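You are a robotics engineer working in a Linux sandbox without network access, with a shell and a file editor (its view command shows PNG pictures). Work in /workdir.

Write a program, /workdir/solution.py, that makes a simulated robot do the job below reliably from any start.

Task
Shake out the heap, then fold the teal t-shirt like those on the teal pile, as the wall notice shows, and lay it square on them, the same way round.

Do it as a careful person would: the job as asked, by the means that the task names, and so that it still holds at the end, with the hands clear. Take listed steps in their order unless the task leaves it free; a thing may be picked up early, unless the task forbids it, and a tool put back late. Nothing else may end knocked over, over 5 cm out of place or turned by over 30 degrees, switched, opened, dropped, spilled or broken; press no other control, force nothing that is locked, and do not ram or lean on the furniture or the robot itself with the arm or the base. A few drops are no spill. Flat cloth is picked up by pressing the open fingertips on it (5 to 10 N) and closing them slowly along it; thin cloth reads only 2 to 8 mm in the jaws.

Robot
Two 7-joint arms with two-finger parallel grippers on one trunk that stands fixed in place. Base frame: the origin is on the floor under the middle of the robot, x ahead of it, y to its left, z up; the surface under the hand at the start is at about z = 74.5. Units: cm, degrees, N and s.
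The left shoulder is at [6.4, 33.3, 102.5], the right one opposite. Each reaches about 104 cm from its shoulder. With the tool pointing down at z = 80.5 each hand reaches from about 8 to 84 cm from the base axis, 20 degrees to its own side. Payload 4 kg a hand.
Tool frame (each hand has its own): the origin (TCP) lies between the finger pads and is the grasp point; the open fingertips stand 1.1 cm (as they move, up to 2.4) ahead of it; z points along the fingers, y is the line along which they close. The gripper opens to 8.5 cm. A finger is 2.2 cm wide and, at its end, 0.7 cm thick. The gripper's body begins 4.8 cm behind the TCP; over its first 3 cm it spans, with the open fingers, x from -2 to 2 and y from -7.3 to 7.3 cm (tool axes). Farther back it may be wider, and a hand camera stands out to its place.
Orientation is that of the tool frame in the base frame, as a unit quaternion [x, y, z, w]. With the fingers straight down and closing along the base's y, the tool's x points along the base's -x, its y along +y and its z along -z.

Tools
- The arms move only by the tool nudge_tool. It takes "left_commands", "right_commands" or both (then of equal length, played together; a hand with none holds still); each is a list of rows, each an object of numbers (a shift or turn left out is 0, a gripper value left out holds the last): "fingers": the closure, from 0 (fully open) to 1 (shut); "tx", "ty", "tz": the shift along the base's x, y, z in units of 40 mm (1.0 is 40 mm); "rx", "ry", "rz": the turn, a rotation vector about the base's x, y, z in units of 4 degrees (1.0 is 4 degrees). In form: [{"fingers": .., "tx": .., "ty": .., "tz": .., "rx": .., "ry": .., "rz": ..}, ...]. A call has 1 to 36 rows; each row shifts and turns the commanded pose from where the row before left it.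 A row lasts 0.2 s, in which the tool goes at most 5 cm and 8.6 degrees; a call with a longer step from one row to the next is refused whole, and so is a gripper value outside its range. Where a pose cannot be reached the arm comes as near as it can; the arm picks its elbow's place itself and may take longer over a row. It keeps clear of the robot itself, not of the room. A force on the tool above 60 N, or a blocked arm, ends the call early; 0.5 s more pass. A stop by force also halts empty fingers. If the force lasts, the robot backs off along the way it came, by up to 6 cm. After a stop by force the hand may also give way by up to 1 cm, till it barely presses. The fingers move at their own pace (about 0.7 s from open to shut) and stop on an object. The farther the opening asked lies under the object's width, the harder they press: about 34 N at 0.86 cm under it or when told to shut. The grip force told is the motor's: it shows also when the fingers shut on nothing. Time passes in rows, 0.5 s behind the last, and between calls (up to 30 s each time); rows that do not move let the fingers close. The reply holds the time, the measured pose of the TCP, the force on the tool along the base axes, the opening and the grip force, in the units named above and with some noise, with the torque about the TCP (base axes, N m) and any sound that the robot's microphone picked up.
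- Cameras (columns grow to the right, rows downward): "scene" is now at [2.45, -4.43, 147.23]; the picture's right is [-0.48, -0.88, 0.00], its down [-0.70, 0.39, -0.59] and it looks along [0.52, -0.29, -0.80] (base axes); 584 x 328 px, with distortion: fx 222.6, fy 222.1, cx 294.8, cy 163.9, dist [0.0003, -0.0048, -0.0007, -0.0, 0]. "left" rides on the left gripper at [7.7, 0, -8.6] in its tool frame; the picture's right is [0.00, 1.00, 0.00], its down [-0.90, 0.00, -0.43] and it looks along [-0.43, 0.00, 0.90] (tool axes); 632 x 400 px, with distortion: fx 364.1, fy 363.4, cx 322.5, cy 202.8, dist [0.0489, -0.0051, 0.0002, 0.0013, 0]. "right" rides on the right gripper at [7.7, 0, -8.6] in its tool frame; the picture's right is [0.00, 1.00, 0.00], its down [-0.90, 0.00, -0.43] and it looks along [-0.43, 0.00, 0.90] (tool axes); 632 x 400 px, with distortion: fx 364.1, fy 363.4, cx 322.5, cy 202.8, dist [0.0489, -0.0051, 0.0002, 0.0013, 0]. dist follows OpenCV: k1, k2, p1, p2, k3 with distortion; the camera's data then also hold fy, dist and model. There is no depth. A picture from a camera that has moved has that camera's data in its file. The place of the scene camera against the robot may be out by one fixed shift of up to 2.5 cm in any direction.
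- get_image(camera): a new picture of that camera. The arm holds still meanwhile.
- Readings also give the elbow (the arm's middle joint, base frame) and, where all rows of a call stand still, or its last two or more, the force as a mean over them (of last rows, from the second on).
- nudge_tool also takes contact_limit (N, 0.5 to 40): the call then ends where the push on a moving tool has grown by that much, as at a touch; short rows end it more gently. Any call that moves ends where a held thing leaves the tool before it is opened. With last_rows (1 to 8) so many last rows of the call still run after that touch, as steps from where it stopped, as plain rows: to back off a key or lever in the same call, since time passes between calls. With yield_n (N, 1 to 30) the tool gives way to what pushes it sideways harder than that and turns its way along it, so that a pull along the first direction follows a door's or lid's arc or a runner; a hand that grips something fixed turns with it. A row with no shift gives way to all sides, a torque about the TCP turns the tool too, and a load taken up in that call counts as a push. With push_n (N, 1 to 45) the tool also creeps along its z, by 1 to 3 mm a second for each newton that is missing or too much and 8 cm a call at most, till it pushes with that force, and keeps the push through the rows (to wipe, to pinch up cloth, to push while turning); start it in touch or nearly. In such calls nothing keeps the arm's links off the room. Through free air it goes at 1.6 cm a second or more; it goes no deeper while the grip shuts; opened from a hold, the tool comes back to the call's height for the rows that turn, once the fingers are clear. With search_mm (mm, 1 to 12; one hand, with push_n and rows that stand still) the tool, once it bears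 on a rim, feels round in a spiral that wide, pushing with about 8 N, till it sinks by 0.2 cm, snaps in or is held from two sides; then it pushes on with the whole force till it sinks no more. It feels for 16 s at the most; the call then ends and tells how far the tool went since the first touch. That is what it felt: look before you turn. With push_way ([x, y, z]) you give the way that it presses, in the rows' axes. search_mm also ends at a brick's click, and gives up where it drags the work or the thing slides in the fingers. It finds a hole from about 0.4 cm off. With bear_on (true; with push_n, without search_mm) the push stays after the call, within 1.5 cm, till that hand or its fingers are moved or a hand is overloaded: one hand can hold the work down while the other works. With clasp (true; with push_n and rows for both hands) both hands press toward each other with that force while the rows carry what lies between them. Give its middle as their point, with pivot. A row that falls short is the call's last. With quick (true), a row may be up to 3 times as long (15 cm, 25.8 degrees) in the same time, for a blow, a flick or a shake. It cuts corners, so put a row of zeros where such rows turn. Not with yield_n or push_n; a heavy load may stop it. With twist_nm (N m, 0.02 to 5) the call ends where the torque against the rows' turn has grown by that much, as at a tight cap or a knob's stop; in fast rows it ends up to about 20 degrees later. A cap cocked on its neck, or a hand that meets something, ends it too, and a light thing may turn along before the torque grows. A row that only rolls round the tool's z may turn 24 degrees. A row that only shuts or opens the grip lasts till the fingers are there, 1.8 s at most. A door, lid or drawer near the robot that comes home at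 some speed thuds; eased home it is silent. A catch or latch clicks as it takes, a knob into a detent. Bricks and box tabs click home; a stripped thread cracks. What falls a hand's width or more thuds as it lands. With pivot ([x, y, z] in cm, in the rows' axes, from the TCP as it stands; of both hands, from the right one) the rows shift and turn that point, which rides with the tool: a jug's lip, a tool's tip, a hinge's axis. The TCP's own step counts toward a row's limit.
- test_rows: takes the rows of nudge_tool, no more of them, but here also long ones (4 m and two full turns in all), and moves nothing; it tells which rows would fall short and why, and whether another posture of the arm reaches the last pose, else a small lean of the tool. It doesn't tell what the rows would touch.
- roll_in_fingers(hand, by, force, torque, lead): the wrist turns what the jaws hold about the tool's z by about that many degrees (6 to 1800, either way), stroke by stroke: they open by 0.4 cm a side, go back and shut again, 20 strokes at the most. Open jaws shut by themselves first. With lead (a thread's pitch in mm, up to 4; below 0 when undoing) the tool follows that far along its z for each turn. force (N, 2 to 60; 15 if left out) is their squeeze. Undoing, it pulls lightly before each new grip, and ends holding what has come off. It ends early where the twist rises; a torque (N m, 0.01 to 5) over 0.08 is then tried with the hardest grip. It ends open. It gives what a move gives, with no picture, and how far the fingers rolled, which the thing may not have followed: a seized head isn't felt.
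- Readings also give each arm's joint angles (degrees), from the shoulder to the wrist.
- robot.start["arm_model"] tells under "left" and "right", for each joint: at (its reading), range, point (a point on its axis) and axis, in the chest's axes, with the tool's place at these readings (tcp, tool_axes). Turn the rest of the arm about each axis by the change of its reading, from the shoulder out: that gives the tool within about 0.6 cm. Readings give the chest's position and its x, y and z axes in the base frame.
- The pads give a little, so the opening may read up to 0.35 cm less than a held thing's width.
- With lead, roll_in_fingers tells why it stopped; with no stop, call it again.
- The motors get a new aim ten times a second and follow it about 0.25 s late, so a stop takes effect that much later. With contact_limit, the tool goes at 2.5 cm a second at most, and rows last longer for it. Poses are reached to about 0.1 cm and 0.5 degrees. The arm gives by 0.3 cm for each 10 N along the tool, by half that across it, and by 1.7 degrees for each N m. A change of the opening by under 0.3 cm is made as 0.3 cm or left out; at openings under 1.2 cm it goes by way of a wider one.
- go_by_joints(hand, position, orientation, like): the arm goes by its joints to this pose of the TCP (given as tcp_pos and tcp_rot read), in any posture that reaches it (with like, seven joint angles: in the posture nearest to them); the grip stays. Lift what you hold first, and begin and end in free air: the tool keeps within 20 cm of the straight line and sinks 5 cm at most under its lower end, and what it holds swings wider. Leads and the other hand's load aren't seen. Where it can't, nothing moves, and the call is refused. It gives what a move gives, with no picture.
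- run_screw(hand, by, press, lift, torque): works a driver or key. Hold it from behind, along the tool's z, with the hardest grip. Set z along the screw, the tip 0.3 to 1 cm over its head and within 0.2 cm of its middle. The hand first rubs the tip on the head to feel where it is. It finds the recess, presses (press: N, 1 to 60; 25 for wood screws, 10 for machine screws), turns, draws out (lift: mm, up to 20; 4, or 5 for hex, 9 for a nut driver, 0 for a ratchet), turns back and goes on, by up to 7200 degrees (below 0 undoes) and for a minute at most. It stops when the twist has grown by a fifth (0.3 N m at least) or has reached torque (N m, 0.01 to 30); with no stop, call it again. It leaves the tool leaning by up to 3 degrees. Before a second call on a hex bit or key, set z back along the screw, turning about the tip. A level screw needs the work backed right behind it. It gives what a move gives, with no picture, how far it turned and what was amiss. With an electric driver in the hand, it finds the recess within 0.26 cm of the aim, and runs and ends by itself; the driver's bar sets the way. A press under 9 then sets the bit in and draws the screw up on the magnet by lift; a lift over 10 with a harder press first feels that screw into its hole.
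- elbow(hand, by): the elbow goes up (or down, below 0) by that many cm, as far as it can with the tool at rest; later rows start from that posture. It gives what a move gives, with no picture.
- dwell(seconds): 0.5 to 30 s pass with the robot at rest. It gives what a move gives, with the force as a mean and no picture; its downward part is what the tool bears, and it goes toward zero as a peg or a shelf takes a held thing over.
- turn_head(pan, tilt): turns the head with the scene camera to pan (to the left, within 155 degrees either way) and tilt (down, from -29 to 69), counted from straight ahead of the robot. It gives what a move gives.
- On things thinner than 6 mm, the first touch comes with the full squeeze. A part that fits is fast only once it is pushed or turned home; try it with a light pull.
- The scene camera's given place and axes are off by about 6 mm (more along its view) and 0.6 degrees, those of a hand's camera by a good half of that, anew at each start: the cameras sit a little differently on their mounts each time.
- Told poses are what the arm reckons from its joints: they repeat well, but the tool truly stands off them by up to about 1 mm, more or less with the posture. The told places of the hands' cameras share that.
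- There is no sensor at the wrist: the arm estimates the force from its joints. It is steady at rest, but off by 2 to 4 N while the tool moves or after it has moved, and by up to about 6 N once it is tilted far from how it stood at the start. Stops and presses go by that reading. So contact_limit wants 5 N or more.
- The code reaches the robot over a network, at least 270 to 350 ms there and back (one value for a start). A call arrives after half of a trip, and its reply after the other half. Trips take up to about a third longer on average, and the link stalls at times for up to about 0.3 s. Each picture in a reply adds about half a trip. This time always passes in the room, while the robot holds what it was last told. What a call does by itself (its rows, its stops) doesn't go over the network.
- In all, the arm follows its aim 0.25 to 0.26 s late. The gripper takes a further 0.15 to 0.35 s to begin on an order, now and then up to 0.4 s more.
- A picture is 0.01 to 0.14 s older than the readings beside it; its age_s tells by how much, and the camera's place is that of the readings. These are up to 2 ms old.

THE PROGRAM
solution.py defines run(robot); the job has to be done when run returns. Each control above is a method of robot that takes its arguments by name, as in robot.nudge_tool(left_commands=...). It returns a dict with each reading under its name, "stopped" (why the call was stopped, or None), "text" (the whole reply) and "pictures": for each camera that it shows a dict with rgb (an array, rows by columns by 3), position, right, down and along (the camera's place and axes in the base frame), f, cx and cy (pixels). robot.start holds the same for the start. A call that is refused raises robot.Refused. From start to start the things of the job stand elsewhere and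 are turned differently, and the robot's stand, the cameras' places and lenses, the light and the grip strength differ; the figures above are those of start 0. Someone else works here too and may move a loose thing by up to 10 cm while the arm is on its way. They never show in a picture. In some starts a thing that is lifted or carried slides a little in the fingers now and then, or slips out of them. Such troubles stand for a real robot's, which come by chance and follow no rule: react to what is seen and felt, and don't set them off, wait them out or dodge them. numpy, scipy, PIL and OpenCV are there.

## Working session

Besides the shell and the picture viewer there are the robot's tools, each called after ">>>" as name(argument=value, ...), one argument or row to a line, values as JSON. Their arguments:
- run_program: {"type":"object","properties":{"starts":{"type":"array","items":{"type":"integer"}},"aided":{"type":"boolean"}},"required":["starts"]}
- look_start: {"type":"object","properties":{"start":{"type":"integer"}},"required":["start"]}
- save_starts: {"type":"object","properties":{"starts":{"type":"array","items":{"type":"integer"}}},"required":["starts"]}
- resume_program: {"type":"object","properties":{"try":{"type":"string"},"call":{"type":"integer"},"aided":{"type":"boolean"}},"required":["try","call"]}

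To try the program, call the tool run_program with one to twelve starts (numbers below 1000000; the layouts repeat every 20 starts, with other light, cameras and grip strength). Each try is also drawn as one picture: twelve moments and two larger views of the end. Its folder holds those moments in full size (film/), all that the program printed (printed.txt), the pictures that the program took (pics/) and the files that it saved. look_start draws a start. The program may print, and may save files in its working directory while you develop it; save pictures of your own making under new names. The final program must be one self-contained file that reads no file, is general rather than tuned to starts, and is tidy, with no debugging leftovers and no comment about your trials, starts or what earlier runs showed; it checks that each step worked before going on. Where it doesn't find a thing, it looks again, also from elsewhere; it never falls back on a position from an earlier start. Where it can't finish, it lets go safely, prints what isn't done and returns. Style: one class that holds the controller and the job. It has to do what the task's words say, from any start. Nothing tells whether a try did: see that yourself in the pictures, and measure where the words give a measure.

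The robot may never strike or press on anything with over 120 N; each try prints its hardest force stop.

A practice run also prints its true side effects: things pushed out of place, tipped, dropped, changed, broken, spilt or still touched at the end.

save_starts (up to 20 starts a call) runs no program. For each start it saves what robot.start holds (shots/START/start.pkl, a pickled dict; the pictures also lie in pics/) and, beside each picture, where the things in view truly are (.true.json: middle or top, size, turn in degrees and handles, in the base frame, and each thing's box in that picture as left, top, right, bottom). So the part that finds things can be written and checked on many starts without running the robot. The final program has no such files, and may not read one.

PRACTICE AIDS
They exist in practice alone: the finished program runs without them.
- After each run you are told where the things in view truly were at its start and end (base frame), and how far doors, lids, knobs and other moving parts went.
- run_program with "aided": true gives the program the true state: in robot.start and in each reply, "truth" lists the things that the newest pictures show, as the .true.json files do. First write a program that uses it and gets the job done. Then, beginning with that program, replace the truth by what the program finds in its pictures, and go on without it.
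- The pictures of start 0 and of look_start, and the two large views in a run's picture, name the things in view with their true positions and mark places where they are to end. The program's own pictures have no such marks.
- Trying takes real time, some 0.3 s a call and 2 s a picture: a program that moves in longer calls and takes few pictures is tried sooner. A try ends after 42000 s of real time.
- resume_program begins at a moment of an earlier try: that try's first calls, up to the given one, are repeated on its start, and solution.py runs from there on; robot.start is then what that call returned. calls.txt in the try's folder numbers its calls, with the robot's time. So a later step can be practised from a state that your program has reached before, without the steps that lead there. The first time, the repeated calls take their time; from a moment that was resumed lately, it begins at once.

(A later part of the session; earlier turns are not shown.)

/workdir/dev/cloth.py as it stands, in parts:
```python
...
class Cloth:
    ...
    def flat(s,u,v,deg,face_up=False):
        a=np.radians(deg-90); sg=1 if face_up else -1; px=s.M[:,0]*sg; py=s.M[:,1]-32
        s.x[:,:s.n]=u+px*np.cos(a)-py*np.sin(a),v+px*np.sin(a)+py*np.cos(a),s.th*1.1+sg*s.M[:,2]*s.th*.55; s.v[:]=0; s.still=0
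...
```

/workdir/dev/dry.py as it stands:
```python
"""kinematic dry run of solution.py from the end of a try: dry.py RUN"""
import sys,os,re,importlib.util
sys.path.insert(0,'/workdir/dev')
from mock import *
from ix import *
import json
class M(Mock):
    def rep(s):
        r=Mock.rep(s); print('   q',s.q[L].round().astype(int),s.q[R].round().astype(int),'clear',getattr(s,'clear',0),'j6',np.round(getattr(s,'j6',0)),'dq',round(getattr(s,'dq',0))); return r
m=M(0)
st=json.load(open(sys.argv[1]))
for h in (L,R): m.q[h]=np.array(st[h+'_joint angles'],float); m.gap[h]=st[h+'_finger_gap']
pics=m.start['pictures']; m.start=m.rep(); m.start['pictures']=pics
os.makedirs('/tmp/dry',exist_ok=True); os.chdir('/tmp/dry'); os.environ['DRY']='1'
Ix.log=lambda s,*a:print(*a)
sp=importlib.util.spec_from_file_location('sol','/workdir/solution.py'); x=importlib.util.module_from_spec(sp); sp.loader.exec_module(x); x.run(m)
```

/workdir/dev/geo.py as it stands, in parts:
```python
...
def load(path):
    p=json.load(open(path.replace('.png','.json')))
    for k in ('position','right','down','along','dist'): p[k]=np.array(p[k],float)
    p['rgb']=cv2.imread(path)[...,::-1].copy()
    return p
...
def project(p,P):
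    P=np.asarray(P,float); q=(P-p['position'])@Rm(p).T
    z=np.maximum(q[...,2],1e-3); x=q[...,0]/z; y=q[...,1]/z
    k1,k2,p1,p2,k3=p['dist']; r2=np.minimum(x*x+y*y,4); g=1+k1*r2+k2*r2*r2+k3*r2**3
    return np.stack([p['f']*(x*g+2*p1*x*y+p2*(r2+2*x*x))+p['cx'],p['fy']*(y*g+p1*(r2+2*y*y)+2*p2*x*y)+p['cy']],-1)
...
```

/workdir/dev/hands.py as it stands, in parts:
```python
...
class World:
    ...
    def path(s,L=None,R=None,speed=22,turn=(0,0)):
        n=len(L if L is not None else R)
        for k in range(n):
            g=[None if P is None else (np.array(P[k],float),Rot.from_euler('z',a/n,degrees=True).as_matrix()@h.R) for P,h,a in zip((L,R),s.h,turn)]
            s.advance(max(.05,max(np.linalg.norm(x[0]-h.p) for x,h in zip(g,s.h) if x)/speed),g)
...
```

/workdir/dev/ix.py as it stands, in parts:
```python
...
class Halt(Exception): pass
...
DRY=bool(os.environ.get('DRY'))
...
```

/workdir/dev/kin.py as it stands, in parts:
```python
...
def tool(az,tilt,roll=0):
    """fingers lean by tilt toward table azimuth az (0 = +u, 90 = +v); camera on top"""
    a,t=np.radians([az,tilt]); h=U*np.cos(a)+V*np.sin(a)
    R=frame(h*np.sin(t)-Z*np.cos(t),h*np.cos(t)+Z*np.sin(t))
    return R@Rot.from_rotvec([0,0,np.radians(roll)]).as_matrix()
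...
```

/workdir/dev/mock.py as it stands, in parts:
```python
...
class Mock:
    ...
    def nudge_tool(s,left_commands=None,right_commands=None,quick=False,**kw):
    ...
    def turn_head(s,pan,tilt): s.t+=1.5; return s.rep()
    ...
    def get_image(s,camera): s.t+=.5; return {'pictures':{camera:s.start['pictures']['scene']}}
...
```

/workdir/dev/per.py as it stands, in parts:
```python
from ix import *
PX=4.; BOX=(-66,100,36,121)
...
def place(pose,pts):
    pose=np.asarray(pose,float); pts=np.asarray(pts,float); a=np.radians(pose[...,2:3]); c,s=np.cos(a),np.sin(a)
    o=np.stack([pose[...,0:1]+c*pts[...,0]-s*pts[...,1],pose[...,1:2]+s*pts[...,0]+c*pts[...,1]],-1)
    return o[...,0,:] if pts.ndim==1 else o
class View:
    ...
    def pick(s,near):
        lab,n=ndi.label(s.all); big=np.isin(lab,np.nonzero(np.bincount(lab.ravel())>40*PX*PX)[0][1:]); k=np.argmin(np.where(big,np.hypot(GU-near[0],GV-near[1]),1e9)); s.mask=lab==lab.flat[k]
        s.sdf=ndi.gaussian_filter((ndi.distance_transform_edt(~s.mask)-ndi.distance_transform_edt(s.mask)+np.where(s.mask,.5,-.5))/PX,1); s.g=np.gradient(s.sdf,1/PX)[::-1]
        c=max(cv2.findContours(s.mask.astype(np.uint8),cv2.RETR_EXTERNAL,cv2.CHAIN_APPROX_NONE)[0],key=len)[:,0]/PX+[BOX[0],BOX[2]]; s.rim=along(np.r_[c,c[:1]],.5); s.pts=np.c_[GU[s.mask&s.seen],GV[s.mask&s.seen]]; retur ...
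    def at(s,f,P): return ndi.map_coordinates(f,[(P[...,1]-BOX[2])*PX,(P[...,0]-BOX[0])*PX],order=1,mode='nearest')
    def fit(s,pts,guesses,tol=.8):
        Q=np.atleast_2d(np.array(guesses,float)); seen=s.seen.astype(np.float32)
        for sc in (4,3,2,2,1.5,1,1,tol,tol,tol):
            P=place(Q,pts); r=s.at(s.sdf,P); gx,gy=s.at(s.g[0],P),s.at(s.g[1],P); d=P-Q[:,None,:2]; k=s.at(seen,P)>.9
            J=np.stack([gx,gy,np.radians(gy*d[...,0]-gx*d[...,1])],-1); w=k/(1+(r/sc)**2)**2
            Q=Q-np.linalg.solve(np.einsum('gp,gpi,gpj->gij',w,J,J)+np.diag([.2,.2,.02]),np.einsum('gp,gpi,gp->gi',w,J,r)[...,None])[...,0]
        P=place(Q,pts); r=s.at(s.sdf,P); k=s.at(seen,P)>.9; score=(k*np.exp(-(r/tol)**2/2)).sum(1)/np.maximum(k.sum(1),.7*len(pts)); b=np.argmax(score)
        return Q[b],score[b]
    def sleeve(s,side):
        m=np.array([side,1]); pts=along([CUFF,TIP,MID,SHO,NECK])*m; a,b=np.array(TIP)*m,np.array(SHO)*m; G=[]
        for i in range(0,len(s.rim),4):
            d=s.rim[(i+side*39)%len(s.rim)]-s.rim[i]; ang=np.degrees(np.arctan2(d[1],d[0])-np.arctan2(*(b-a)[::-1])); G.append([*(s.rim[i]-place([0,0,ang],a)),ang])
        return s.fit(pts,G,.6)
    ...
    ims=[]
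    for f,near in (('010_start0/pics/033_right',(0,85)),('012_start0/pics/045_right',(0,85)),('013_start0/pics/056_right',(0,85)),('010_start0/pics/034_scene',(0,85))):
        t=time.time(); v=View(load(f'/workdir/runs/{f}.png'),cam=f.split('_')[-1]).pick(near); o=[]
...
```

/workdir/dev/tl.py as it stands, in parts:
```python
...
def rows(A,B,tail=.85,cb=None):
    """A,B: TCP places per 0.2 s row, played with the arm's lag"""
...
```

```bash
cd /workdir/dev; ls ../runs/014_start0/pics ../runs/015_start0/pics | tr '\n' ' '; cat ../runs/014_start0/log.txt | cut -c1-230; cat ../runs/015_start0/log.txt | cut -c1-230; ls -la --time-style=full-iso ../runs/014_start0/end.json ../runs/015_start0/end.json
```

```text
../runs/014_start0/pics: 061_scene.json 061_scene.png 063_right.json 063_right.png 064_scene.json 064_scene.png 067_right.json 067_right.png 071_right.json 071_right.png 074_right.json 074_right.png 075_scene.json 075_scene.png  ../runs/015_start0/pics: 024_left.json 024_left.png 026_scene.json 026_scene.png 030_right.json 030_right.png [128.6|0] start 11:14:49 L[-48.1  40.   98.1] F[1 1 2] g4.04 q53,38,48,80,-38,57,27 R[ -8.   80.1 138. ] F[-3  1  2] g8.52 q16,26,59,30,-13,91,-19
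{'left': array([-43.8,  57.7,  76.9,  56. ,  29. ,   0. ]), 'right': array([ -3. ,  54. ,  76.7,   0. ,   0. , -49.2])}
[133.2|38] down(18) L[-43.8  57.8  77. ] F[1 0 6] g4.56 q56,82,66,32,-42,66,-56 R[-3.  54.  76.8] F[ 1  1 11] g4.60 q8,35,18,126,-27,22,77
{'left': array([-44.5,  71. ,  77.6,  26. ,  53. ,   0. ]), 'right': array([ -4.5,  80.5,  77.7,   0. ,   0. , -65.4])}
[137.9|234] near(16) L[-44.5  71.   77.9] F[ 0 -1 10] g0.40 q58,88,68,35,-43,29,-34 R[-4.7 80.5 77.6] F[ 0 -2  7] g0.40 q-8,54,24,76,-24,55,82
   truth [[-46.5, 73.5, 76.7], [-44.3, 100.6, 76.1], [-6.2, 103.5, 74.6], [-3.9, 75.9, 77.5]] neck [15.1 81.7 74.7] open 0.64 top 79.4
[144.5|426] up(13) L[-49.9  44.9  94.3] F[1 1 1] g3.52 q46,46,41,69,-37,57,23 R[-7.8 84.  99.7] F[-3  0  0] g3.48 q16,30,48,96,-37,31,19
   truth [[-45.6, 77.9, 78.7], [-44.3, 101.0, 76.1], [-6.2, 103.5, 74.6], [-3.9, 74.6, 77.5]] neck [15.1 81.7 74.7] open 0.65 top 79.1
   truth [[-45.6, 77.9, 78.7], [-44.3, 101.0, 76.1], [-6.2, 103.5, 74.6], [-3.9, 74.6, 77.5]] neck [15.1 81.7 74.7] open 0.65 top 79.1
[ -6.1 103.2  76.9  54.   34.    0. ] [ -6.   88.   77.7   0.    0.  -49.8]
[149.0|464] down(11) L[-49.9  45.   94.4] F[1 1 1] g3.52 q46,46,41,69,-37,57,23 R[ -6.2 103.3  77.2] F[0 2 5] g4.49 q-39,77,-3,30,-32,62,79
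[152.4|589] far(12) L[-49.9  45.   94.4] F[1 1 2] g3.52 q46,46,41,69,-37,57,23 R[-6.  88.3 78. ] F[1 2 9] g0.84 q-16,62,16,54,-16,65,58
   truth [[-44.5, 78.5, 78.8], [-38.5, 101.3, 76.2], [-4.7, 87.9, 75.5], [-3.9, 74.6, 77.5]] neck [14.9 81.8 74.7] open 0.52 top 80.4
[-39.8  99.9  76.6  22.   59.    0. ] [-39.7  86.4  77.9  16.   26.    0. ]
[158.7|801] down(15) L[-49.9  45.   94.4] F[0 1 2] g3.52 q46,46,41,69,-37,57,23 R[-39.9  99.7  76.8] F[-1 -1  9] g4.56 q-21,86,-26,34,-41,20,81
[162.1|900] far(12) L[-49.9  45.   94.4] F[1 0 2] g3.52 q46,46,41,69,-37,57,23 R[-39.7  86.5  77.9] F[-1  5 12] g0.53 q0,73,13,34,-25,51,30
   truth [[-44.4, 79.6, 78.4], [-38.5, 86.0, 77.1], [-4.9, 89.4, 76.2], [-3.9, 74.6, 77.5]] neck [14.9 81.8 74.7] open 0.45 top 80.8
[168.0|1002] look(14) L[-49.9  45.   94.4] F[0 1 2] g3.52 q46,46,41,69,-37,57,23 R[-13.8  69.6 123.8] F[-2  1  1] g8.52 q27,22,44,54,-3,89,-33
   truth [[-44.6, 78.8, 78.9], [-39.5, 90.7, 77.7], [-4.9, 89.4, 76.1], [-3.9, 74.6, 77.5]] neck [14.9 81.8 74.7] open 0.47 top 80.8
   truth [[-44.6, 78.8, 78.9], [-39.5, 90.7, 77.7], [-4.9, 89.4, 76.1], [-3.9, 74.6, 77.5]] neck [14.9 81.8 74.7] open 0.47 top 80.8
[62.4|0] start 12:02:01 L[-17.8  72.2  80. ] F[0 1 1] g0.55 q64,77,39,40,-52,26,15 R[41.8 72.1 80. ] F[ 1 -1  0] g0.79 q-66,42,11,94,-10,44,9
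[66.3|128] lift(14) L[-36.   76.9 126. ] F[1 2 2] g0.60 q47,55,29,32,-59,15,36 R[ 31.9  90.  128. ] F[-8  1 -1] g0.84 q-97,19,-26,80,-62,51,83
   truth [[-36.2, 77.6, 125.6], [-3.4, 85.1, 99.2], [29.8, 90.7, 124.8], [-8.1, 85.5, 84.8]] neck [ 22.9  92.6 104.2] open 0.12 top 131.1
[70.4|256] lay(13) L[-35.9  46.   80. ] F[2 0 1] g0.65 q56,58,40,71,-42,55,26 R[32.  53.8 80. ] F[-2  0  0] g0.84 q-69,26,3,134,-2,21,3
[75.7|371] look(15) L[-36.   46.1  80. ] F[0 0 0] g0.55 q56,58,40,70,-42,55,26 R[  0.3  74.1 130. ] F[-2  0  1] g8.52 q-28,16,-20,47,20,97,-30
   truth [[-36.1, 45.9, 79.2], [-5.2, 72.4, 74.6], [34.2, 54.8, 76.0], [-9.4, 85.5, 74.6]] neck [23.8 73.3 74.7] open 0.52 top 80.9
-rw-r--r-- 1 agent agent 184 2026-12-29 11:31:38.206306672 +0000 ../runs/014_start0/end.json
-rw-r--r-- 1 agent agent 186 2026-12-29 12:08:23.539748328 +0000 ../runs/015_start0/end.json
```

```bash
cd /workdir/dev; q=1 box=-60,35,50,110 python3 tv.py 014 74 t74 63 67 71 75 | cut -c1-250
```

```text
49 168.9 s get_image
['061_scene', '063_right', '064_scene', '067_right', '071_right', '074_right', '075_scene']
```

View /workdir/dev/o.png

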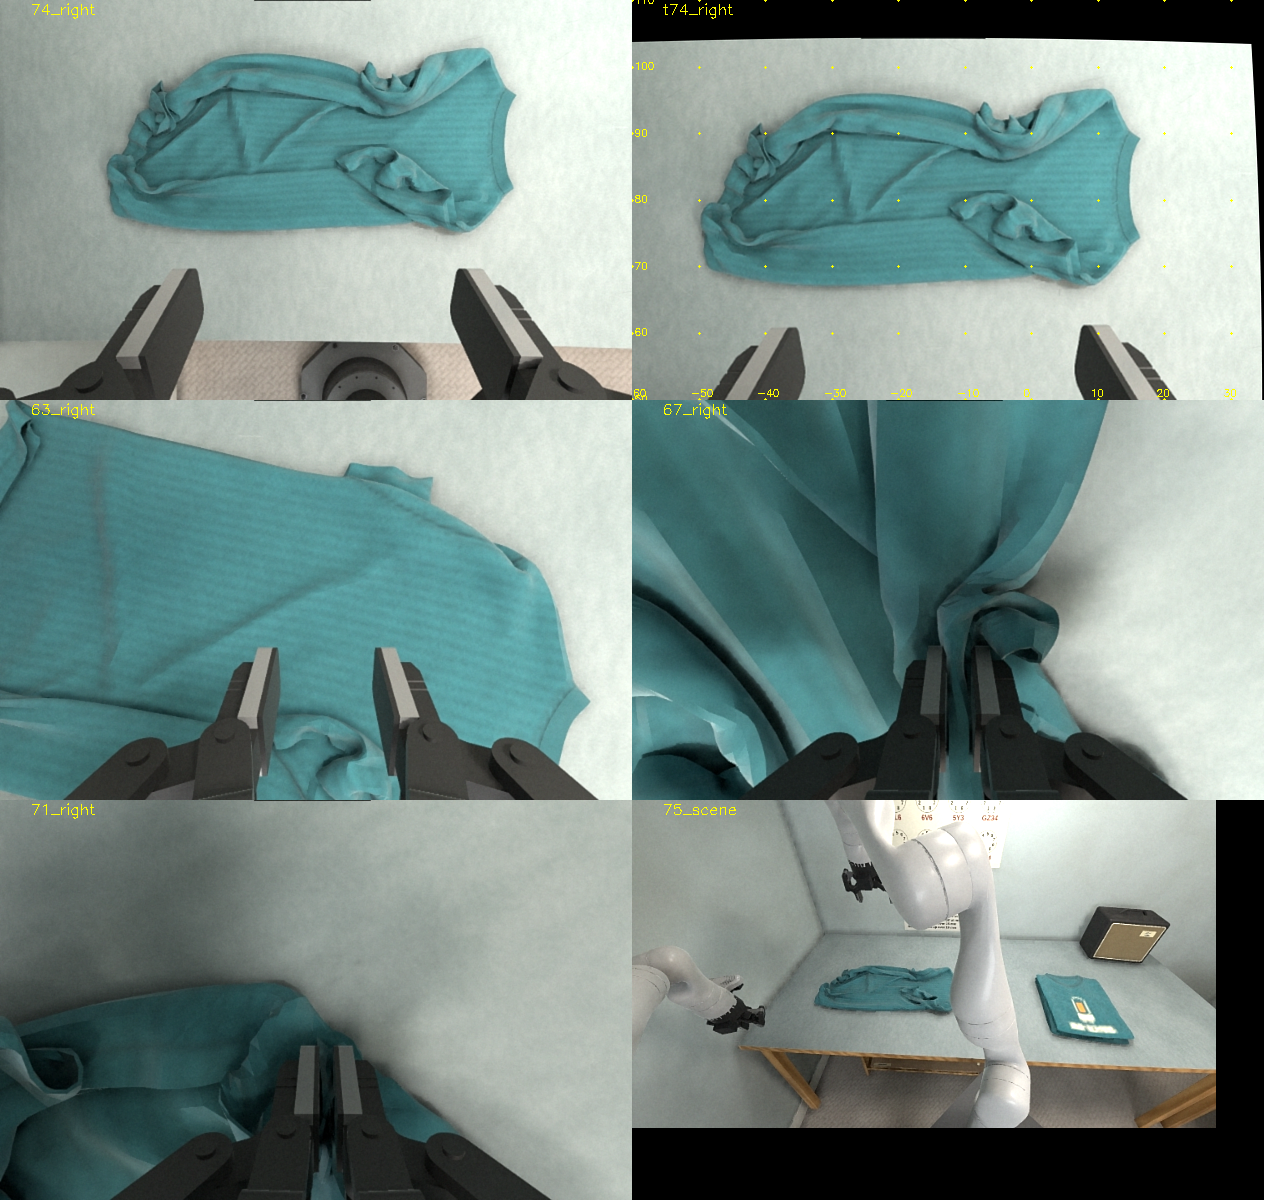

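```bash
cd /workdir/dev && python3 - <<'E'
import cv2,numpy as np
R='/workdir/runs/'
a=cv2.imread(R+'014_start0/pics/074_right.png')[30:250,90:530]; a=cv2.resize(a,(1264,632),interpolation=cv2.INTER_CUBIC); a=np.clip(a*1.5,0,255).astype(np.uint8)
b=cv2.imread(R+'015_start0/pics/030_right.png'); c=cv2.resize(cv2.imread(R+'015_start0/pics/026_scene.png'),(632,400))
cv2.imwrite('o.png',np.vstack([a,np.clip(np.hstack([b,c])*1.25,0,255).astype(np.uint8)]))
E
ls ../runs/014_start0/film
```

```text
00_99s.png
01_108s.png
02_117s.png
03_123s.png
04_133s.png
05_138s.png
06_138s.png
07_145s.png
08_159s.png
09_168s.png
10_169s.png
11_169s.png
```

View /workdir/dev/o.png

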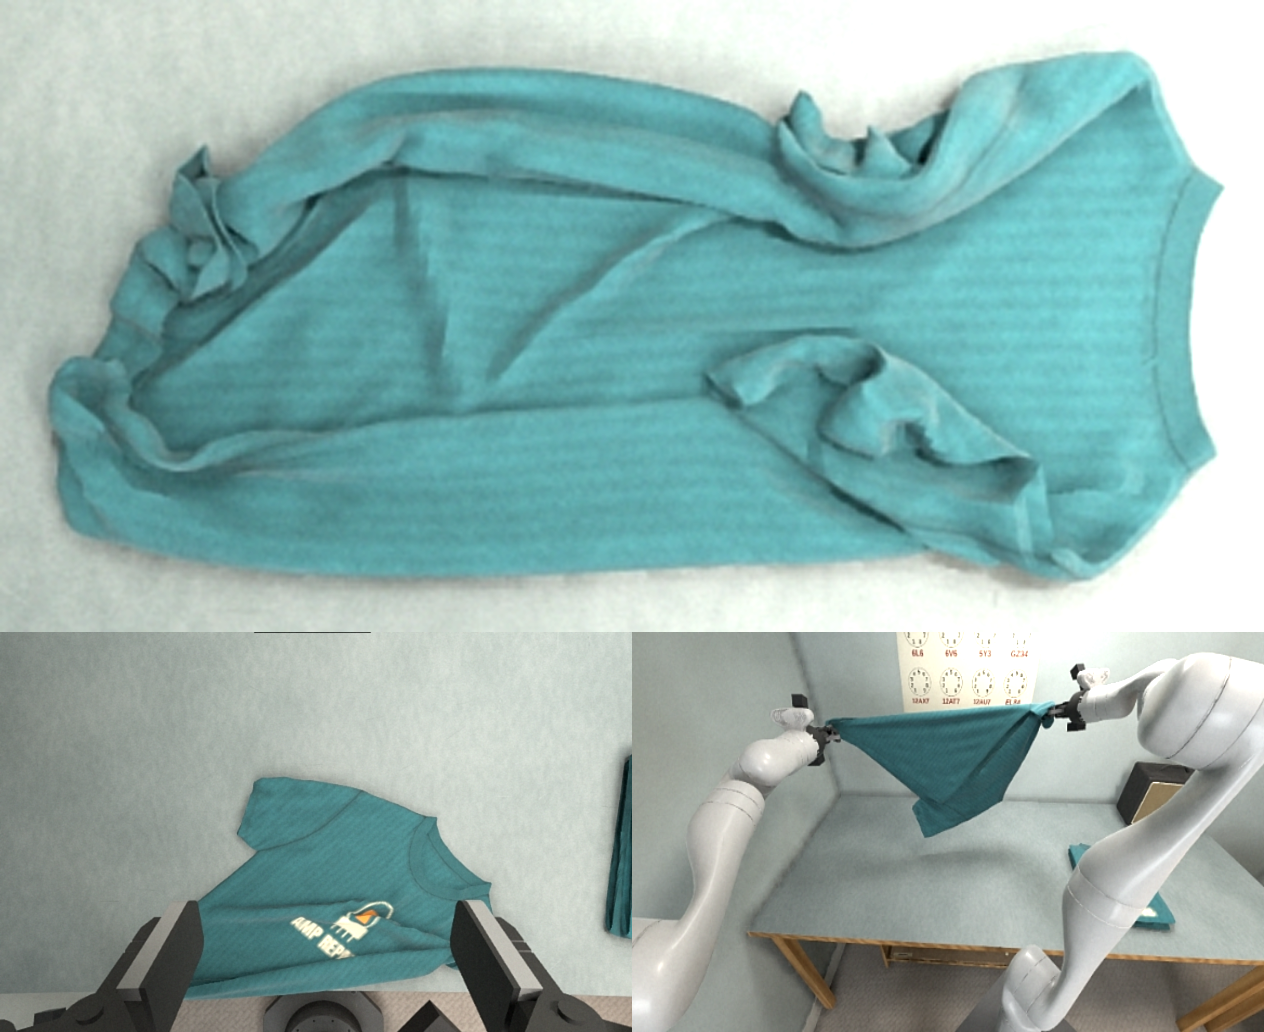

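```bash
cd /workdir/dev
python3 - <<'E'
s=open('per.py').read()
s=s.replace("s.rim[(i+side*39)%len(s.rim)]","s.rim[(i-side*39)%len(s.rim)]")
s=s.replace("""P=place(Q,pts); r=s.at(s.sdf,P); k=s.at(seen,P)>.9; score=(k*np.exp(-(r/tol)**2/2)).sum(1)/np.maximum(k.sum(1),.7*len(pts)); b=np.argmax(score)""",
"""P=place(Q,pts); r=s.at(s.sdf,P); k=s.at(seen,P)>.9; d=P-place(Q,np.array([0,35.]))[:,None]; out=(s.at(s.g[0],P)*d[...,0]+s.at(s.g[1],P)*d[...,1])/np.linalg.norm(d,axis=2)>-.6
        score=(k*out*np.exp(-(r/tol)**2/2)).sum(1)/np.maximum(k.sum(1),.7*len(pts)); b=np.argmax(score)""")
s=s.replace("('010_start0/pics/034_scene',(0,85))","('015_start0/pics/030_right',(0,75))")
open('per.py','w').write(s)
E
python3 per.py
```

```text
010_start0/pics/033_right 1 [  48.6   62.5 -278.2] 0.72 0.02 0.22
010_start0/pics/033_right -1 [30.3 41.5 16. ] 0.97 0.02 0.27
012_start0/pics/045_right 1 [ 1.  52.6 16.9] 0.83 0.02 0.19
012_start0/pics/045_right -1 [30.  52.8 52.7] 0.7 0.02 0.21
013_start0/pics/056_right 1 [  11.2  112.2 -223.6] 0.7 0.02 0.13
013_start0/pics/056_right -1 [-39.   40.7 -27.2] 0.79 0.02 0.15
015_start0/pics/030_right 1 [ -23.5  109.4 -144. ] 0.87 0.02 0.12
015_start0/pics/030_right -1 [-24.5  29.  -47.6] 0.87 0.02 0.14
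```

View /workdir/dev/o.png

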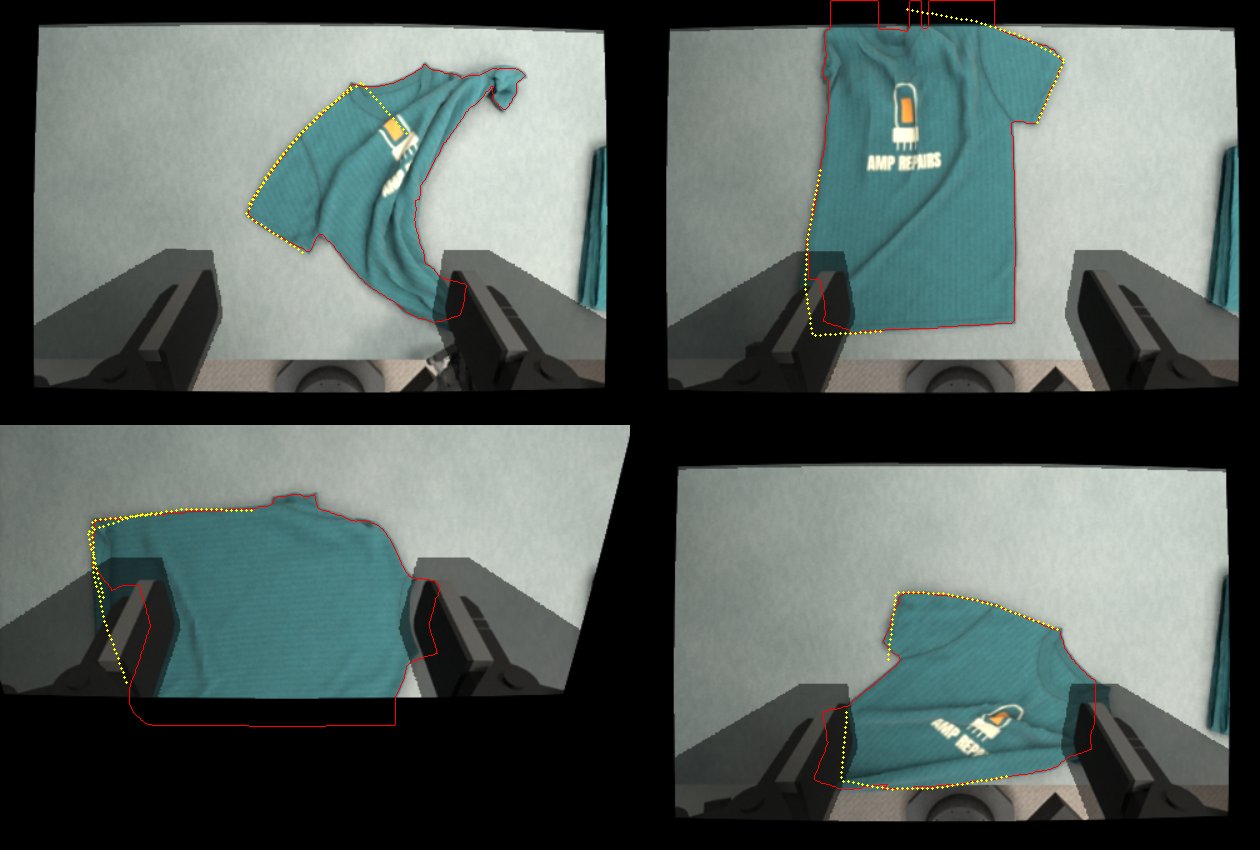

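```bash
cd /workdir/dev && cat > /tmp/m.py <<'E'
import sys; sys.path.insert(0,'/workdir/dev')
from per import *
ims=[]
for f,near,box in (('015_start0/pics/030_right',(0,75),(-28,42,48,98)),('010_start0/pics/033_right',(0,85),(-28,42,62,112)),('012_start0/pics/045_right',(0,85),(-38,32,68,118)),('013_start0/pics/056_right',(0,85),(-48,22,62,112))):
    p=load(f'/workdir/runs/{f}.png'); v=View(p).pick(near)
    a=cv2.approxPolyDP((v.rim*100).astype(np.int32),45,True)[:,0]/100; print(f,a.round(1).tolist())
    s=9; vv,uu=np.meshgrid(box[3]-np.arange(450)/s,box[0]+np.arange(630)/s,indexing='ij'); uv=project(p,uu[...,None]*U+vv[...,None]*V+74.8*Z).astype(np.float32)
    b=np.clip(cv2.remap(p['rgb'][...,::-1],uv[...,0],uv[...,1],cv2.INTER_CUBIC)*1.4,0,255).astype(np.uint8)
    for q in a: cv2.circle(b,(int((q[0]-box[0])*s),int((box[3]-q[1])*s)),2,(0,0,255),-1)
    ims.append(b)
cv2.imwrite('/workdir/dev/o.png',np.vstack([np.hstack(ims[:2]),np.hstack(ims[2:])]))
E
python3 /tmp/m.py
```

```text
015_start0/pics/030_right [[-29.2, 50.0], [-26.5, 57.4], [-27.3, 63.4], [-22.0, 65.0], [-12.2, 73.6], [-12.2, 74.4], [-15.3, 77.7], [-12.3, 86.4], [-11.1, 87.1], [-6.2, 87.2], [3.7, 85.8], [19.8, 79.9], [21.6, 75.2], [27.0, 69.7], [26.2, 56.0], [21.4, 54.4], [17.8, 52.0], [1.5, 49.2], [-15.9, 48.2], [-14.7, 48.5], [-15.1, 49.0], [-23.2, 48.0]]
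010_start0/pics/033_right [[-16.5, 77.7], [-14.7, 82.5], [-8.0, 91.7], [3.8, 102.8], [4.3, 104.0], [9.1, 103.5], [11.8, 104.1], [19.0, 107.9], [20.6, 106.8], [26.2, 105.2], [32.9, 107.2], [36.7, 107.2], [38.9, 105.7], [37.4, 104.4], [36.9, 101.7], [35.0, 99.0], [32.8, 100.7], [32.6, 103.7], [27.8, 99.3], [22.3, 91.5], [18.0, 83.8], [17.7, 80.9], [17.0, 80.7], [17.0, 75.6], [19.2, 68.0], [22.4, 65.2], [27.2, 63.9], [26.0, 58.0], [20.3, 56.4], [15.1, 58.4], [7.0, 64.2], [-1.8, 74.0], [-4.5, 70.5]]
012_start0/pics/045_right [[-27.5, 56.6], [-27.0, 58.4], [-28.1, 64.9], [-30.5, 65.1], [-30.8, 72.5], [-27.0, 92.4], [-26.5, 104.7], [-27.4, 105.7], [-26.8, 109.8], [-27.2, 113.6], [-26.0, 115.5], [-26.0, 120.5], [-16.8, 120.8], [-16.3, 115.1], [-11.1, 114.5], [-10.3, 115.5], [-10.0, 120.8], [-7.8, 120.5], [-7.4, 115.2], [-6.5, 115.5], [-6.2, 120.8], [6.8, 120.7], [6.9, 115.3], [18.6, 110.9], [20.5, 108.2], [15.5, 96.8], [14.7, 96.2], [10.8, 96.5], [10.2, 95.9], [11.0, 77.4], [10.7, 56.7], [-20.7, 54.2]]
013_start0/pics/056_right [[21.4, 75.2], [16.6, 73.8], [15.2, 72.5], [13.0, 66.4], [12.7, 60.8], [-36.5, 61.0], [-39.5, 63.5], [-40.2, 65.7], [-40.2, 68.2], [-36.0, 80.4], [-38.2, 88.5], [-41.6, 88.8], [-43.7, 87.8], [-47.4, 92.7], [-47.2, 101.6], [-36.3, 103.0], [-12.0, 104.8], [-10.5, 106.5], [-3.2, 106.9], [-2.5, 104.2], [4.9, 101.5], [6.8, 101.8], [9.4, 100.8], [12.0, 98.0], [16.2, 90.3], [20.5, 89.8], [22.0, 88.5], [19.8, 81.5]]
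```

View /workdir/dev/o.png

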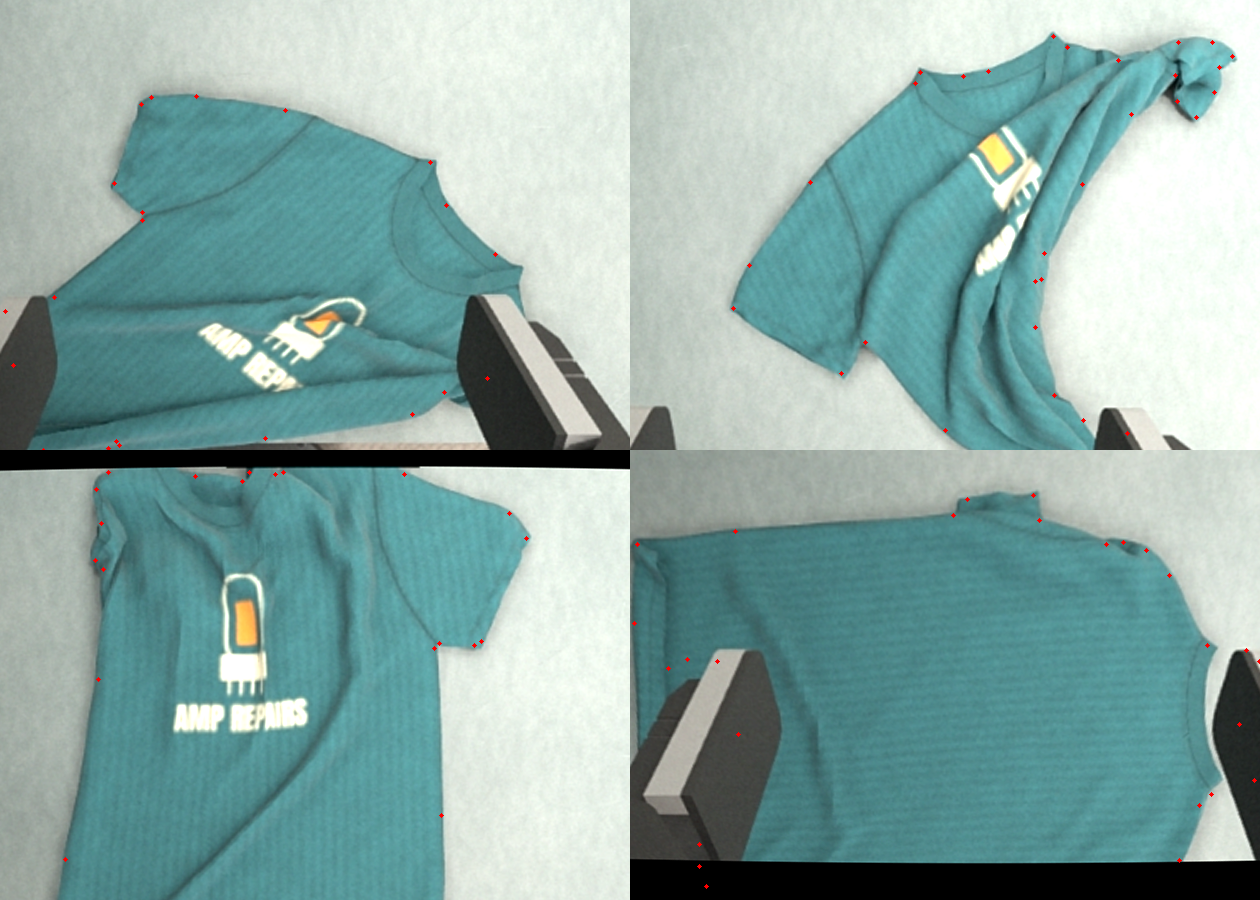

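```bash
cd /workdir/dev
cat > bot.py <<'E'
"""harness; pose = [u, v, height of the shut fingertips over the table, lean azimuth, tilt, roll]"""
import sys,time,os,json
sys.path.insert(0,'/workdir/dev')
from per import *
SH={L:np.array([-28.1,-19,28.]),R:np.array([19.6,27.8,28.])}
def radial(h,p): return np.degrees(np.arctan2(p[1]-SH[h][1],p[0]-SH[h][0]))
def rot(P): return tool(*P[3:6])
def tcp(P): return T(P[0],P[1],P[2]+ZT)-2.4*rot(P)[:,2]
def ahead(gap): return 2.4-1.3*(gap/8.5)**2.6
def strain(h,p,az,tilt):
    a,t=np.radians(az),np.radians(tilt); z=np.stack(np.broadcast_arrays(np.sin(t)*np.cos(a),np.sin(t)*np.sin(a),-np.cos(t)),-1)
    w=np.asarray(p[:3])-33.35*z-SH[h]; r=np.hypot(w[...,0],w[...,1]); d=np.hypot(r,w[...,2])
    j4=np.arccos(np.clip((d*d-42.08**2-31.44**2)/(2*42.08*31.44),-1,1)); j2=np.arctan2(r,w[...,2])-np.arctan2(31.44*np.sin(j4),42.08+31.44*np.cos(j4))
    f=j2+j4; fore=np.stack([np.sin(f)*w[...,0]/r,np.sin(f)*w[...,1]/r,np.cos(f)],-1)
    j6=np.degrees(np.arccos(np.clip((fore*z).sum(-1),-1,1))); under=(np.cos(f)*(z[...,0]*w[...,0]+z[...,1]*w[...,1])/r-np.sin(f)*z[...,2])
    j6=np.where(under<0,-j6,j6)
    return 20*np.maximum(0,d-71.5)+6*np.maximum(0,np.degrees(j4)-141)+3*np.maximum(0,10-j6)+3*np.maximum(0,j6-105)+3*np.maximum(0,12-r)
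TS=np.arange(-60,140,.5)
def lean(h,P): return TS[np.argmin(np.abs(TS-P[4])+strain(h,P,P[3],TS))]
def stance(h,p,close,z=0.,tilt=0,near=None,w=1.):
    """pose with level fingertips over p that closes as nearly as can be along azimuth close"""
    p=np.array([p[0],p[1],z]); rad=radial(h,p)
    if not tilt and strain(h,p,rad,0.)<3: P=np.r_[p,rad,0,-((close-rad)%180-90)]
    else:
        D,Tt=np.meshgrid(np.arange(-70,71,2.),np.arange(0,66,1.)); err=np.abs((close-rad-D)%180-90)
        k=np.argmin(w*err+.7*np.abs(Tt-tilt)+strain(h,p+[0,0,.8],rad+D,Tt)); P=np.r_[p,rad+D.flat[k],Tt.flat[k],0]
    a,t=np.radians(P[3:5]); P[:3]+=[*(.8*np.cos(t)*min(1,P[4]/15)*np.array([np.cos(a),np.sin(a)])),1.1*np.sin(t)]
    if near is not None and P[4]==0: P[5]+=180*np.round((P[3]-P[5]-near[3]+near[5])/180)
    return P
def up(P,dz): return np.r_[P[:2],P[2]+dz,P[3:]]
def arc(S0,S1,h,shape=((.1,.4),(.4,1),(.6,1),(.88,.5),(1,0))): return [up(S0+(S1-S0)*f,h*k) for f,k in shape]
class Bot:
    strict=True
    def __init__(s,robot):
        s.r=robot; s.last=robot.start; s.t0=time.time(); s.out=open('log.txt','w'); s.P={}; s.begin()
        for h in (L,R): s.sync(h)
    def log(s,*a): print(*a,file=sys.stdout if DRY else s.out,flush=True)
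    def tip(s,h): return toT(s.last[h+'_tcp_pos']+2.4*Rot.from_quat(s.last[h+'_tcp_rot']).as_matrix()[:,2])-[0,0,ZT]
    def sync(s,h):
        p=s.tip(h); M=Rot.from_quat(s.last[h+'_tcp_rot']).as_matrix(); z=toT(M[:,2]); tilt=np.degrees(np.arccos(np.clip(-z[2],-1,1))); daz=(np.degrees(np.arctan2(z[1],z[0]))-radial(h,p)+180)%360-180
        if tilt<2: daz=tilt=0
        if abs(daz)>110: daz=daz%360-180; tilt=-tilt
        M=tool(radial(h,p)+daz,tilt).T@M; s.P[h]=np.r_[p,radial(h,p)+daz,tilt,np.degrees(np.arctan2(M[1,0],M[0,0]))]
    def state(s,tag=''):
        r=s.last; o=f"[{r['t']:.1f}|{time.time()-s.t0:.0f}] {tag}"
        for h in (L,R): o+=f" {h[0].upper()}{s.tip(h)} F{toT(r[h+'_ft_force']).round().astype(int)} g{r[h+'_finger_gap']:.2f} q{','.join(str(round(x)) for x in r[h+'_joint angles'])}"
        for l in r['text'].split('\n'):
            if l and not l.startswith(('t:','left_','right_','chest','head pan','stops so far','taken')) and 'allow a turn' not in l: o+='\n   ! '+l[:200]
        s.log(o)
    def trace(s,W,step=4.8,turn=8.):
        fine={}
        for h,w in W.items():
            o=[s.P[h]]
            for P in w: o.append(np.r_[P,o[-1][len(P):]])
            o=np.array(o); fine[h]=np.vstack([o[:1]]+[np.linspace(a,b,25)[1:] for a,b in zip(o,o[1:])])
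            for P in fine[h][1:]: P[4]=lean(h,P)
            s.P[h]=np.r_[fine[h][-1]]
        cost=0
        for h,Fh in fine.items():
            Q=Rot.from_matrix([rot(P) for P in Fh]); cost=np.maximum(cost,np.maximum(np.linalg.norm(np.diff([tcp(P) for P in Fh],axis=0),axis=1)/step,np.degrees((Q[1:]*Q[:-1].inv()).magnitude())/turn))
        c=np.r_[0,np.cumsum(cost+1e-9)]; t=np.linspace(0,c[-1],int(np.ceil(c[-1]))+1)[1:]
        return {h:[np.array([np.interp(x,c,Fh[:,k]) for k in range(6)]) for x in t] for h,Fh in fine.items()}
    def begin(s): s.q={L:[],R:[]}; return s
    def add(s,tr,gap={}):
        n=len(next(iter(tr.values())))
        for h in (L,R): s.q[h]+=[(tr[h][i] if h in tr else None,gap.get(h)) for i in range(n)]
        return s
    def go(s,left=None,right=None,step=4.8,turn=8.,gap={}):
        return s.add(s.trace({h:(w if np.ndim(w[0]) else [w]) for h,w in ((L,left),(R,right)) if w is not None},step,turn),gap)
    def hold(s,n=1): return s.add({L:[None]*n})
    def creep(s,gap,n,d=(0,0,.05)):
        """short rows during which the fingers go to these gaps"""
        tr={h:[s.P[h]+np.r_[d,0,0,0]*k for k in range(1,n+1)] for h in gap}
        for h in gap: s.P[h]=tr[h][-1]
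        return s.add(tr,gap)
    def pinch(s,S,gap=4.,via={},deep=.2):
        S={h:up(P,-(2.4-ahead(gap))*np.cos(np.radians(P[4]))) for h,P in S.items()}
        s.go(**{h:via.get(h,[])+[up(S[h],7),up(S[h],2)] for h in S},gap={h:gap for h in S}).go(**{h:up(S[h],-deep) for h in S},step=1.5).play('down')
        return s.creep({h:0 for h in S},5)
    def play(s,tag='',**kw):
        n=len(s.q[L]); k=-(-n//36); ok=True
        for part in np.array_split(np.arange(n),k):
            a={}
            for h in (L,R):
                q=[s.q[h][i] for i in part]
                if all(P is None and g is None for P,g in q): continue
                p0=np.array(s.last[h+'_tcp_pos']); R0=Rot.from_quat(s.last[h+'_tcp_rot']).as_matrix(); rows=[]
                for P,g in q:
                    row={'tx':0.}
                    if P is not None:
                        d=tcp(P)-p0; w=np.degrees(Rot.from_matrix(rot(P)@R0.T).as_rotvec()); m=3 if kw.get('quick') else 1
                        d*=min(1,4.98*m/(np.linalg.norm(d)+1e-9)); w*=min(1,8.55*m/(np.linalg.norm(w)+1e-9))
                        row=dict(zip(('tx','ty','tz','rx','ry','rz'),map(float,np.r_[d,w]/4))); p0=p0+d; R0=Rot.from_rotvec(np.radians(w)).as_matrix()@R0
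                    if g is not None: row['fingers']=float(1-g/8.5)
                    rows.append(row)
                a[h+'_commands']=rows
            s.last=s.r.nudge_tool(**a,**kw); s.state(f'{tag}({len(part)})')
            if s.last['stopped'] or 'out of reach' in s.last['text']:
                ok=False; [s.sync(h) for h in (L,R)]
                if s.strict: raise Halt()
                break
        s.begin(); return ok
    def head(s,pan,tilt): s.last=s.r.turn_head(pan=pan,tilt=tilt)
    def pic(s,c):
        r=s.r.get_image(camera=c); tr=r.get('truth')
        for t in (tr['things'] if isinstance(tr,dict) else tr or []):
            if 'own_corners' in t and 'folded' not in t['name']: s.truth=toT(t['own_corners'])-[0,0,ZT]; s.log('   truth',s.truth.round(1).tolist(),'neck',toT(t['neck'])-[0,0,ZT],'open',t['lies_open'],'top',round(t['top_z']-ZT,1))
        return r['pictures'][c]
    def gap(s,h): return s.last[h+'_finger_gap']
def main(robot,f):
    c=Bot(robot); c.state('start '+time.strftime('%H:%M:%S'))
    try: f(c)
    except Halt: c.log('halted')
    finally: json.dump({k:np.asarray(v).tolist() for k,v in c.last.items() if 'joint angles' in k or 'gap' in k},open('end.json','w'))
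E
sed -i "s|^from ix import \*$|os.environ['DRY']='1'\nfrom ix import *|" dry.py
cd .. && cat > solution.py <<'E'
import sys; sys.path.insert(0,'/workdir/dev')
from bot import *
def job(c):
    q=[-24.5,29,-47.6]; g=place(q,np.array([-27.3,54.7])); S=stance(R,g,q[2],tilt=35,w=.5); c.log(g,S)
    c.pinch({R:S},via={R:[[-2,80,30,80,30,0]]}).go(right=up(S,4)).play('pinch')
    if c.gap(R)<.15: return
    c.go(left=[[-33,50,22,80,40,0],[-33,53,58,80,80,0]],right=[[-14,96,26,85,55,0],[-34,103.5,63,115,105,0]]).hold(2).play('lift'); c.pic('scene')
    F=np.array([-3.5,52.5,-11.]); a,b=place(F,np.array([[19.5,3],[24.6,53.4]])); c.log(a,b)
    c.go(left=[[-24,52.5,52,75,75,0],[a[0]-9,a[1]+.5,7,66,42,0],[*a,2.2,64,42,0]],right=[[-23,103.2,58,110,95,0],[b[0]-10,b[1]+1,9,88,40,0],[*b,2.2,82,35,0]]).play('lay')
    c.pic('scene'); c.pic(L); c.pic(R)
    a,b=place(F,np.array([[29.2-19.5,3],[29.2-24.6,53.4]]))
    EL=np.r_[a,2.2,72,30,0]; ER=np.r_[b,2.2,82,22,0]
    c.go(left=arc(c.P[L],EL,2.5),right=arc(c.P[R],ER,6.5),step=3.5).creep({L:3.5,R:3.5},4,(-.15,0,.1)).go(left=up(c.P[L],7),right=up(c.P[R],7))
    c.go(left=[[-8,50,16,72,25],[-28,42,20,80,15]],right=[[8,92,30,90,28],[-5,81,56,90,28,0]],gap={R:8.5}).play('fold'); c.pic(R); c.pic('scene')
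def run(robot): main(robot,job)
E
python3 dev/dry.py runs/015_start0/end.json | cut -c1-200; tail -3 runs/015_start0/calls.txt
```

```text
   q [ 56  58  40  70 -42  55  26] [-28  16 -20  47  20  97 -30] clear 0 j6 0 dq 0
[0.0|0] start 12:28:59 L[-36.1  46.5   3.2] F[0 0 0] g0.55 q56,58,40,70,-42,55,26 R[ 0.3 75.1 53.4] F[0 0 0] g8.52 q-28,16,-20,47,20,97,-30
[-2.5 86. ] [-2.  86.5  0.6 42.8 35.   0. ]
   q [ 56  58  40  70 -42  55  26] [  -6   58    3   77   44   50 -116] clear (35.4, 2.1, 1.5, 12) j6 [50. 87.] dq 13
[3.5|0] down(13) L[-36.1  46.5   3.2] F[0 0 0] g0.55 q56,58,40,70,-42,55,26 R[-2.  86.5  0.3] F[0 0 0] g4.00 q-6,58,3,77,44,50,-116
   q [ 56  58  40  70 -42  55  26] [  -7   54    1   77   43   54 -112] clear (35.4, 2.1, 1.5, 0) j6 [50. 54.] dq 4
[5.6|0] pinch(6) L[-36.1  46.5   3.2] F[0 0 0] g0.55 q56,58,40,70,-42,55,26 R[-2.  86.5  4.6] F[0 0 0] g0.40 q-7,54,1,77,43,54,-112
   q [ 38  14  12  85 -89  28  91] [ -3  43   5  43  84  14 -86] clear (28.3, 2.9, 1.7, 12) j6 [14. 54.] dq 8
[9.9|0] lift(17) L[-33.  53.  58.] F[0 0 0] g0.55 q38,14,12,85,-89,28,91 R[-34.  103.5  63. ] F[0 0 0] g0.40 q-3,43,5,43,84,14,-86
[16.2 51.7] [ 30.8 100.2]
   q [ 91  64  26  69 -59  15  37] [-66  56 -21  82  56  17 -45] clear (13.8, 1.9, 0.0, 18) j6 [ 7. 26.] dq 27
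[15.1|1] lay(19) L[16.2 51.7  2.2] F[0 0 0] g0.55 q91,64,26,69,-59,15,37 R[ 30.8 100.2   2.2] F[0 0 0] g0.40 q-66,56,-21,82,56,17,-45
   q [ 69  39  49  78 -39  64  38] [-23  29 -40  27  45 103 -34] clear (14.4, 2.1, 0.0, 0) j6 [ 18. 103.] dq 11
[22.7|1] fold(26) L[-28.  42.  20.] F[0 0 0] g3.50 q69,39,49,78,-39,64,38 R[-5. 81. 56.] F[0 0 0] g8.50 q-23,29,-40,27,45,103,-34
19 70.4 s nudge_tool
20 75.7 s nudge_tool
21 76.1 s get_image
```

```bash
cd /workdir && python3 - <<'E'
s=open('solution.py').read()
s=s.replace("[-33,53,58,80,80,0]","[-33,53,58,85,55,0]").replace("[-34,103.5,63,115,105,0]","[-34,103.5,63,115,80,0]").replace("[-24,52.5,52,75,75,0]","[-24,52.5,52,80,50,0]").replace("[-23,103.2,58,110,95,0]","[-23,103.2,58,110,70,0]")
s=s.replace("7,66,42,0]","7,70,30,0]").replace("2.2,64,42,0]","2.2,68,30,0]").replace("9,88,40,0]","9,85,25,0]").replace("2.2,82,35,0]","2.2,80,22,0]").replace("[-5,81,56,90,28,0]","[-8,80,55,90,28,0]")
open('solution.py','w').write(s)
E
python3 dev/dry.py runs/015_start0/end.json | cut -c1-200 | grep " q \["
```

```text
   q [ 56  58  40  70 -42  55  26] [-28  16 -20  47  20  97 -30] clear 0 j6 0 dq 0
   q [ 56  58  40  70 -42  55  26] [  -6   58    3   77   44   50 -116] clear (35.4, 2.1, 1.5, 12) j6 [50. 87.] dq 13
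   q [ 56  58  40  70 -42  55  26] [  -7   54    1   77   43   54 -112] clear (35.4, 2.1, 1.5, 0) j6 [50. 54.] dq 4
   q [ 55  24  39  50 -40  61  28] [ -9  47 -18  28  57  30 -41] clear (28.5, 2.9, 1.7, 14) j6 [30. 61.] dq 12
   q [ 91  69  34  50 -37  39   5] [-65  60 -24  67  35  37 -23] clear (12.2, 1.9, 0.2, 18) j6 [33. 59.] dq 7
   q [ 63  36  36  78 -30  60  32] [-17  29 -29  27  38 103 -35] clear (12.8, 1.9, 0.2, 0) j6 [ 33. 103.] dq 11
```

>>> resume_program(
  try="015_start0",
  call=20,
  aided=true,
)

```text
start 0: the program ran to its end; ended at 82 s after 2 calls; force stops 0; side effects: shop tee is still touched; picture: runs/016_start0/film.png
truly, at the start (base frame, cm): teal t-shirt middle [60.8, -42.1, 78.9], its own corners (two of the hem, then the upper outer ends) [[53.6, -36.0, 74.9], [62.9, -41.5, 74.7], [46.3, -45.3, 75.7], [60.2, -33.0, 74.6]], the middle of its top edge [66.3, -52.1, 75.0], 12% lying open
truly, at the end (base frame, cm): teal t-shirt middle [42.7, -44.7, 75.5], its own corners (two of the hem, then the upper outer ends) [[58.1, -6.9, 79.2], [55.0, -47.5, 74.6], [14.6, -62.9, 76.0], [67.2, -53.8, 74.6]], the middle of its top edge [35.0, -68.7, 74.7], 52% lying open
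```

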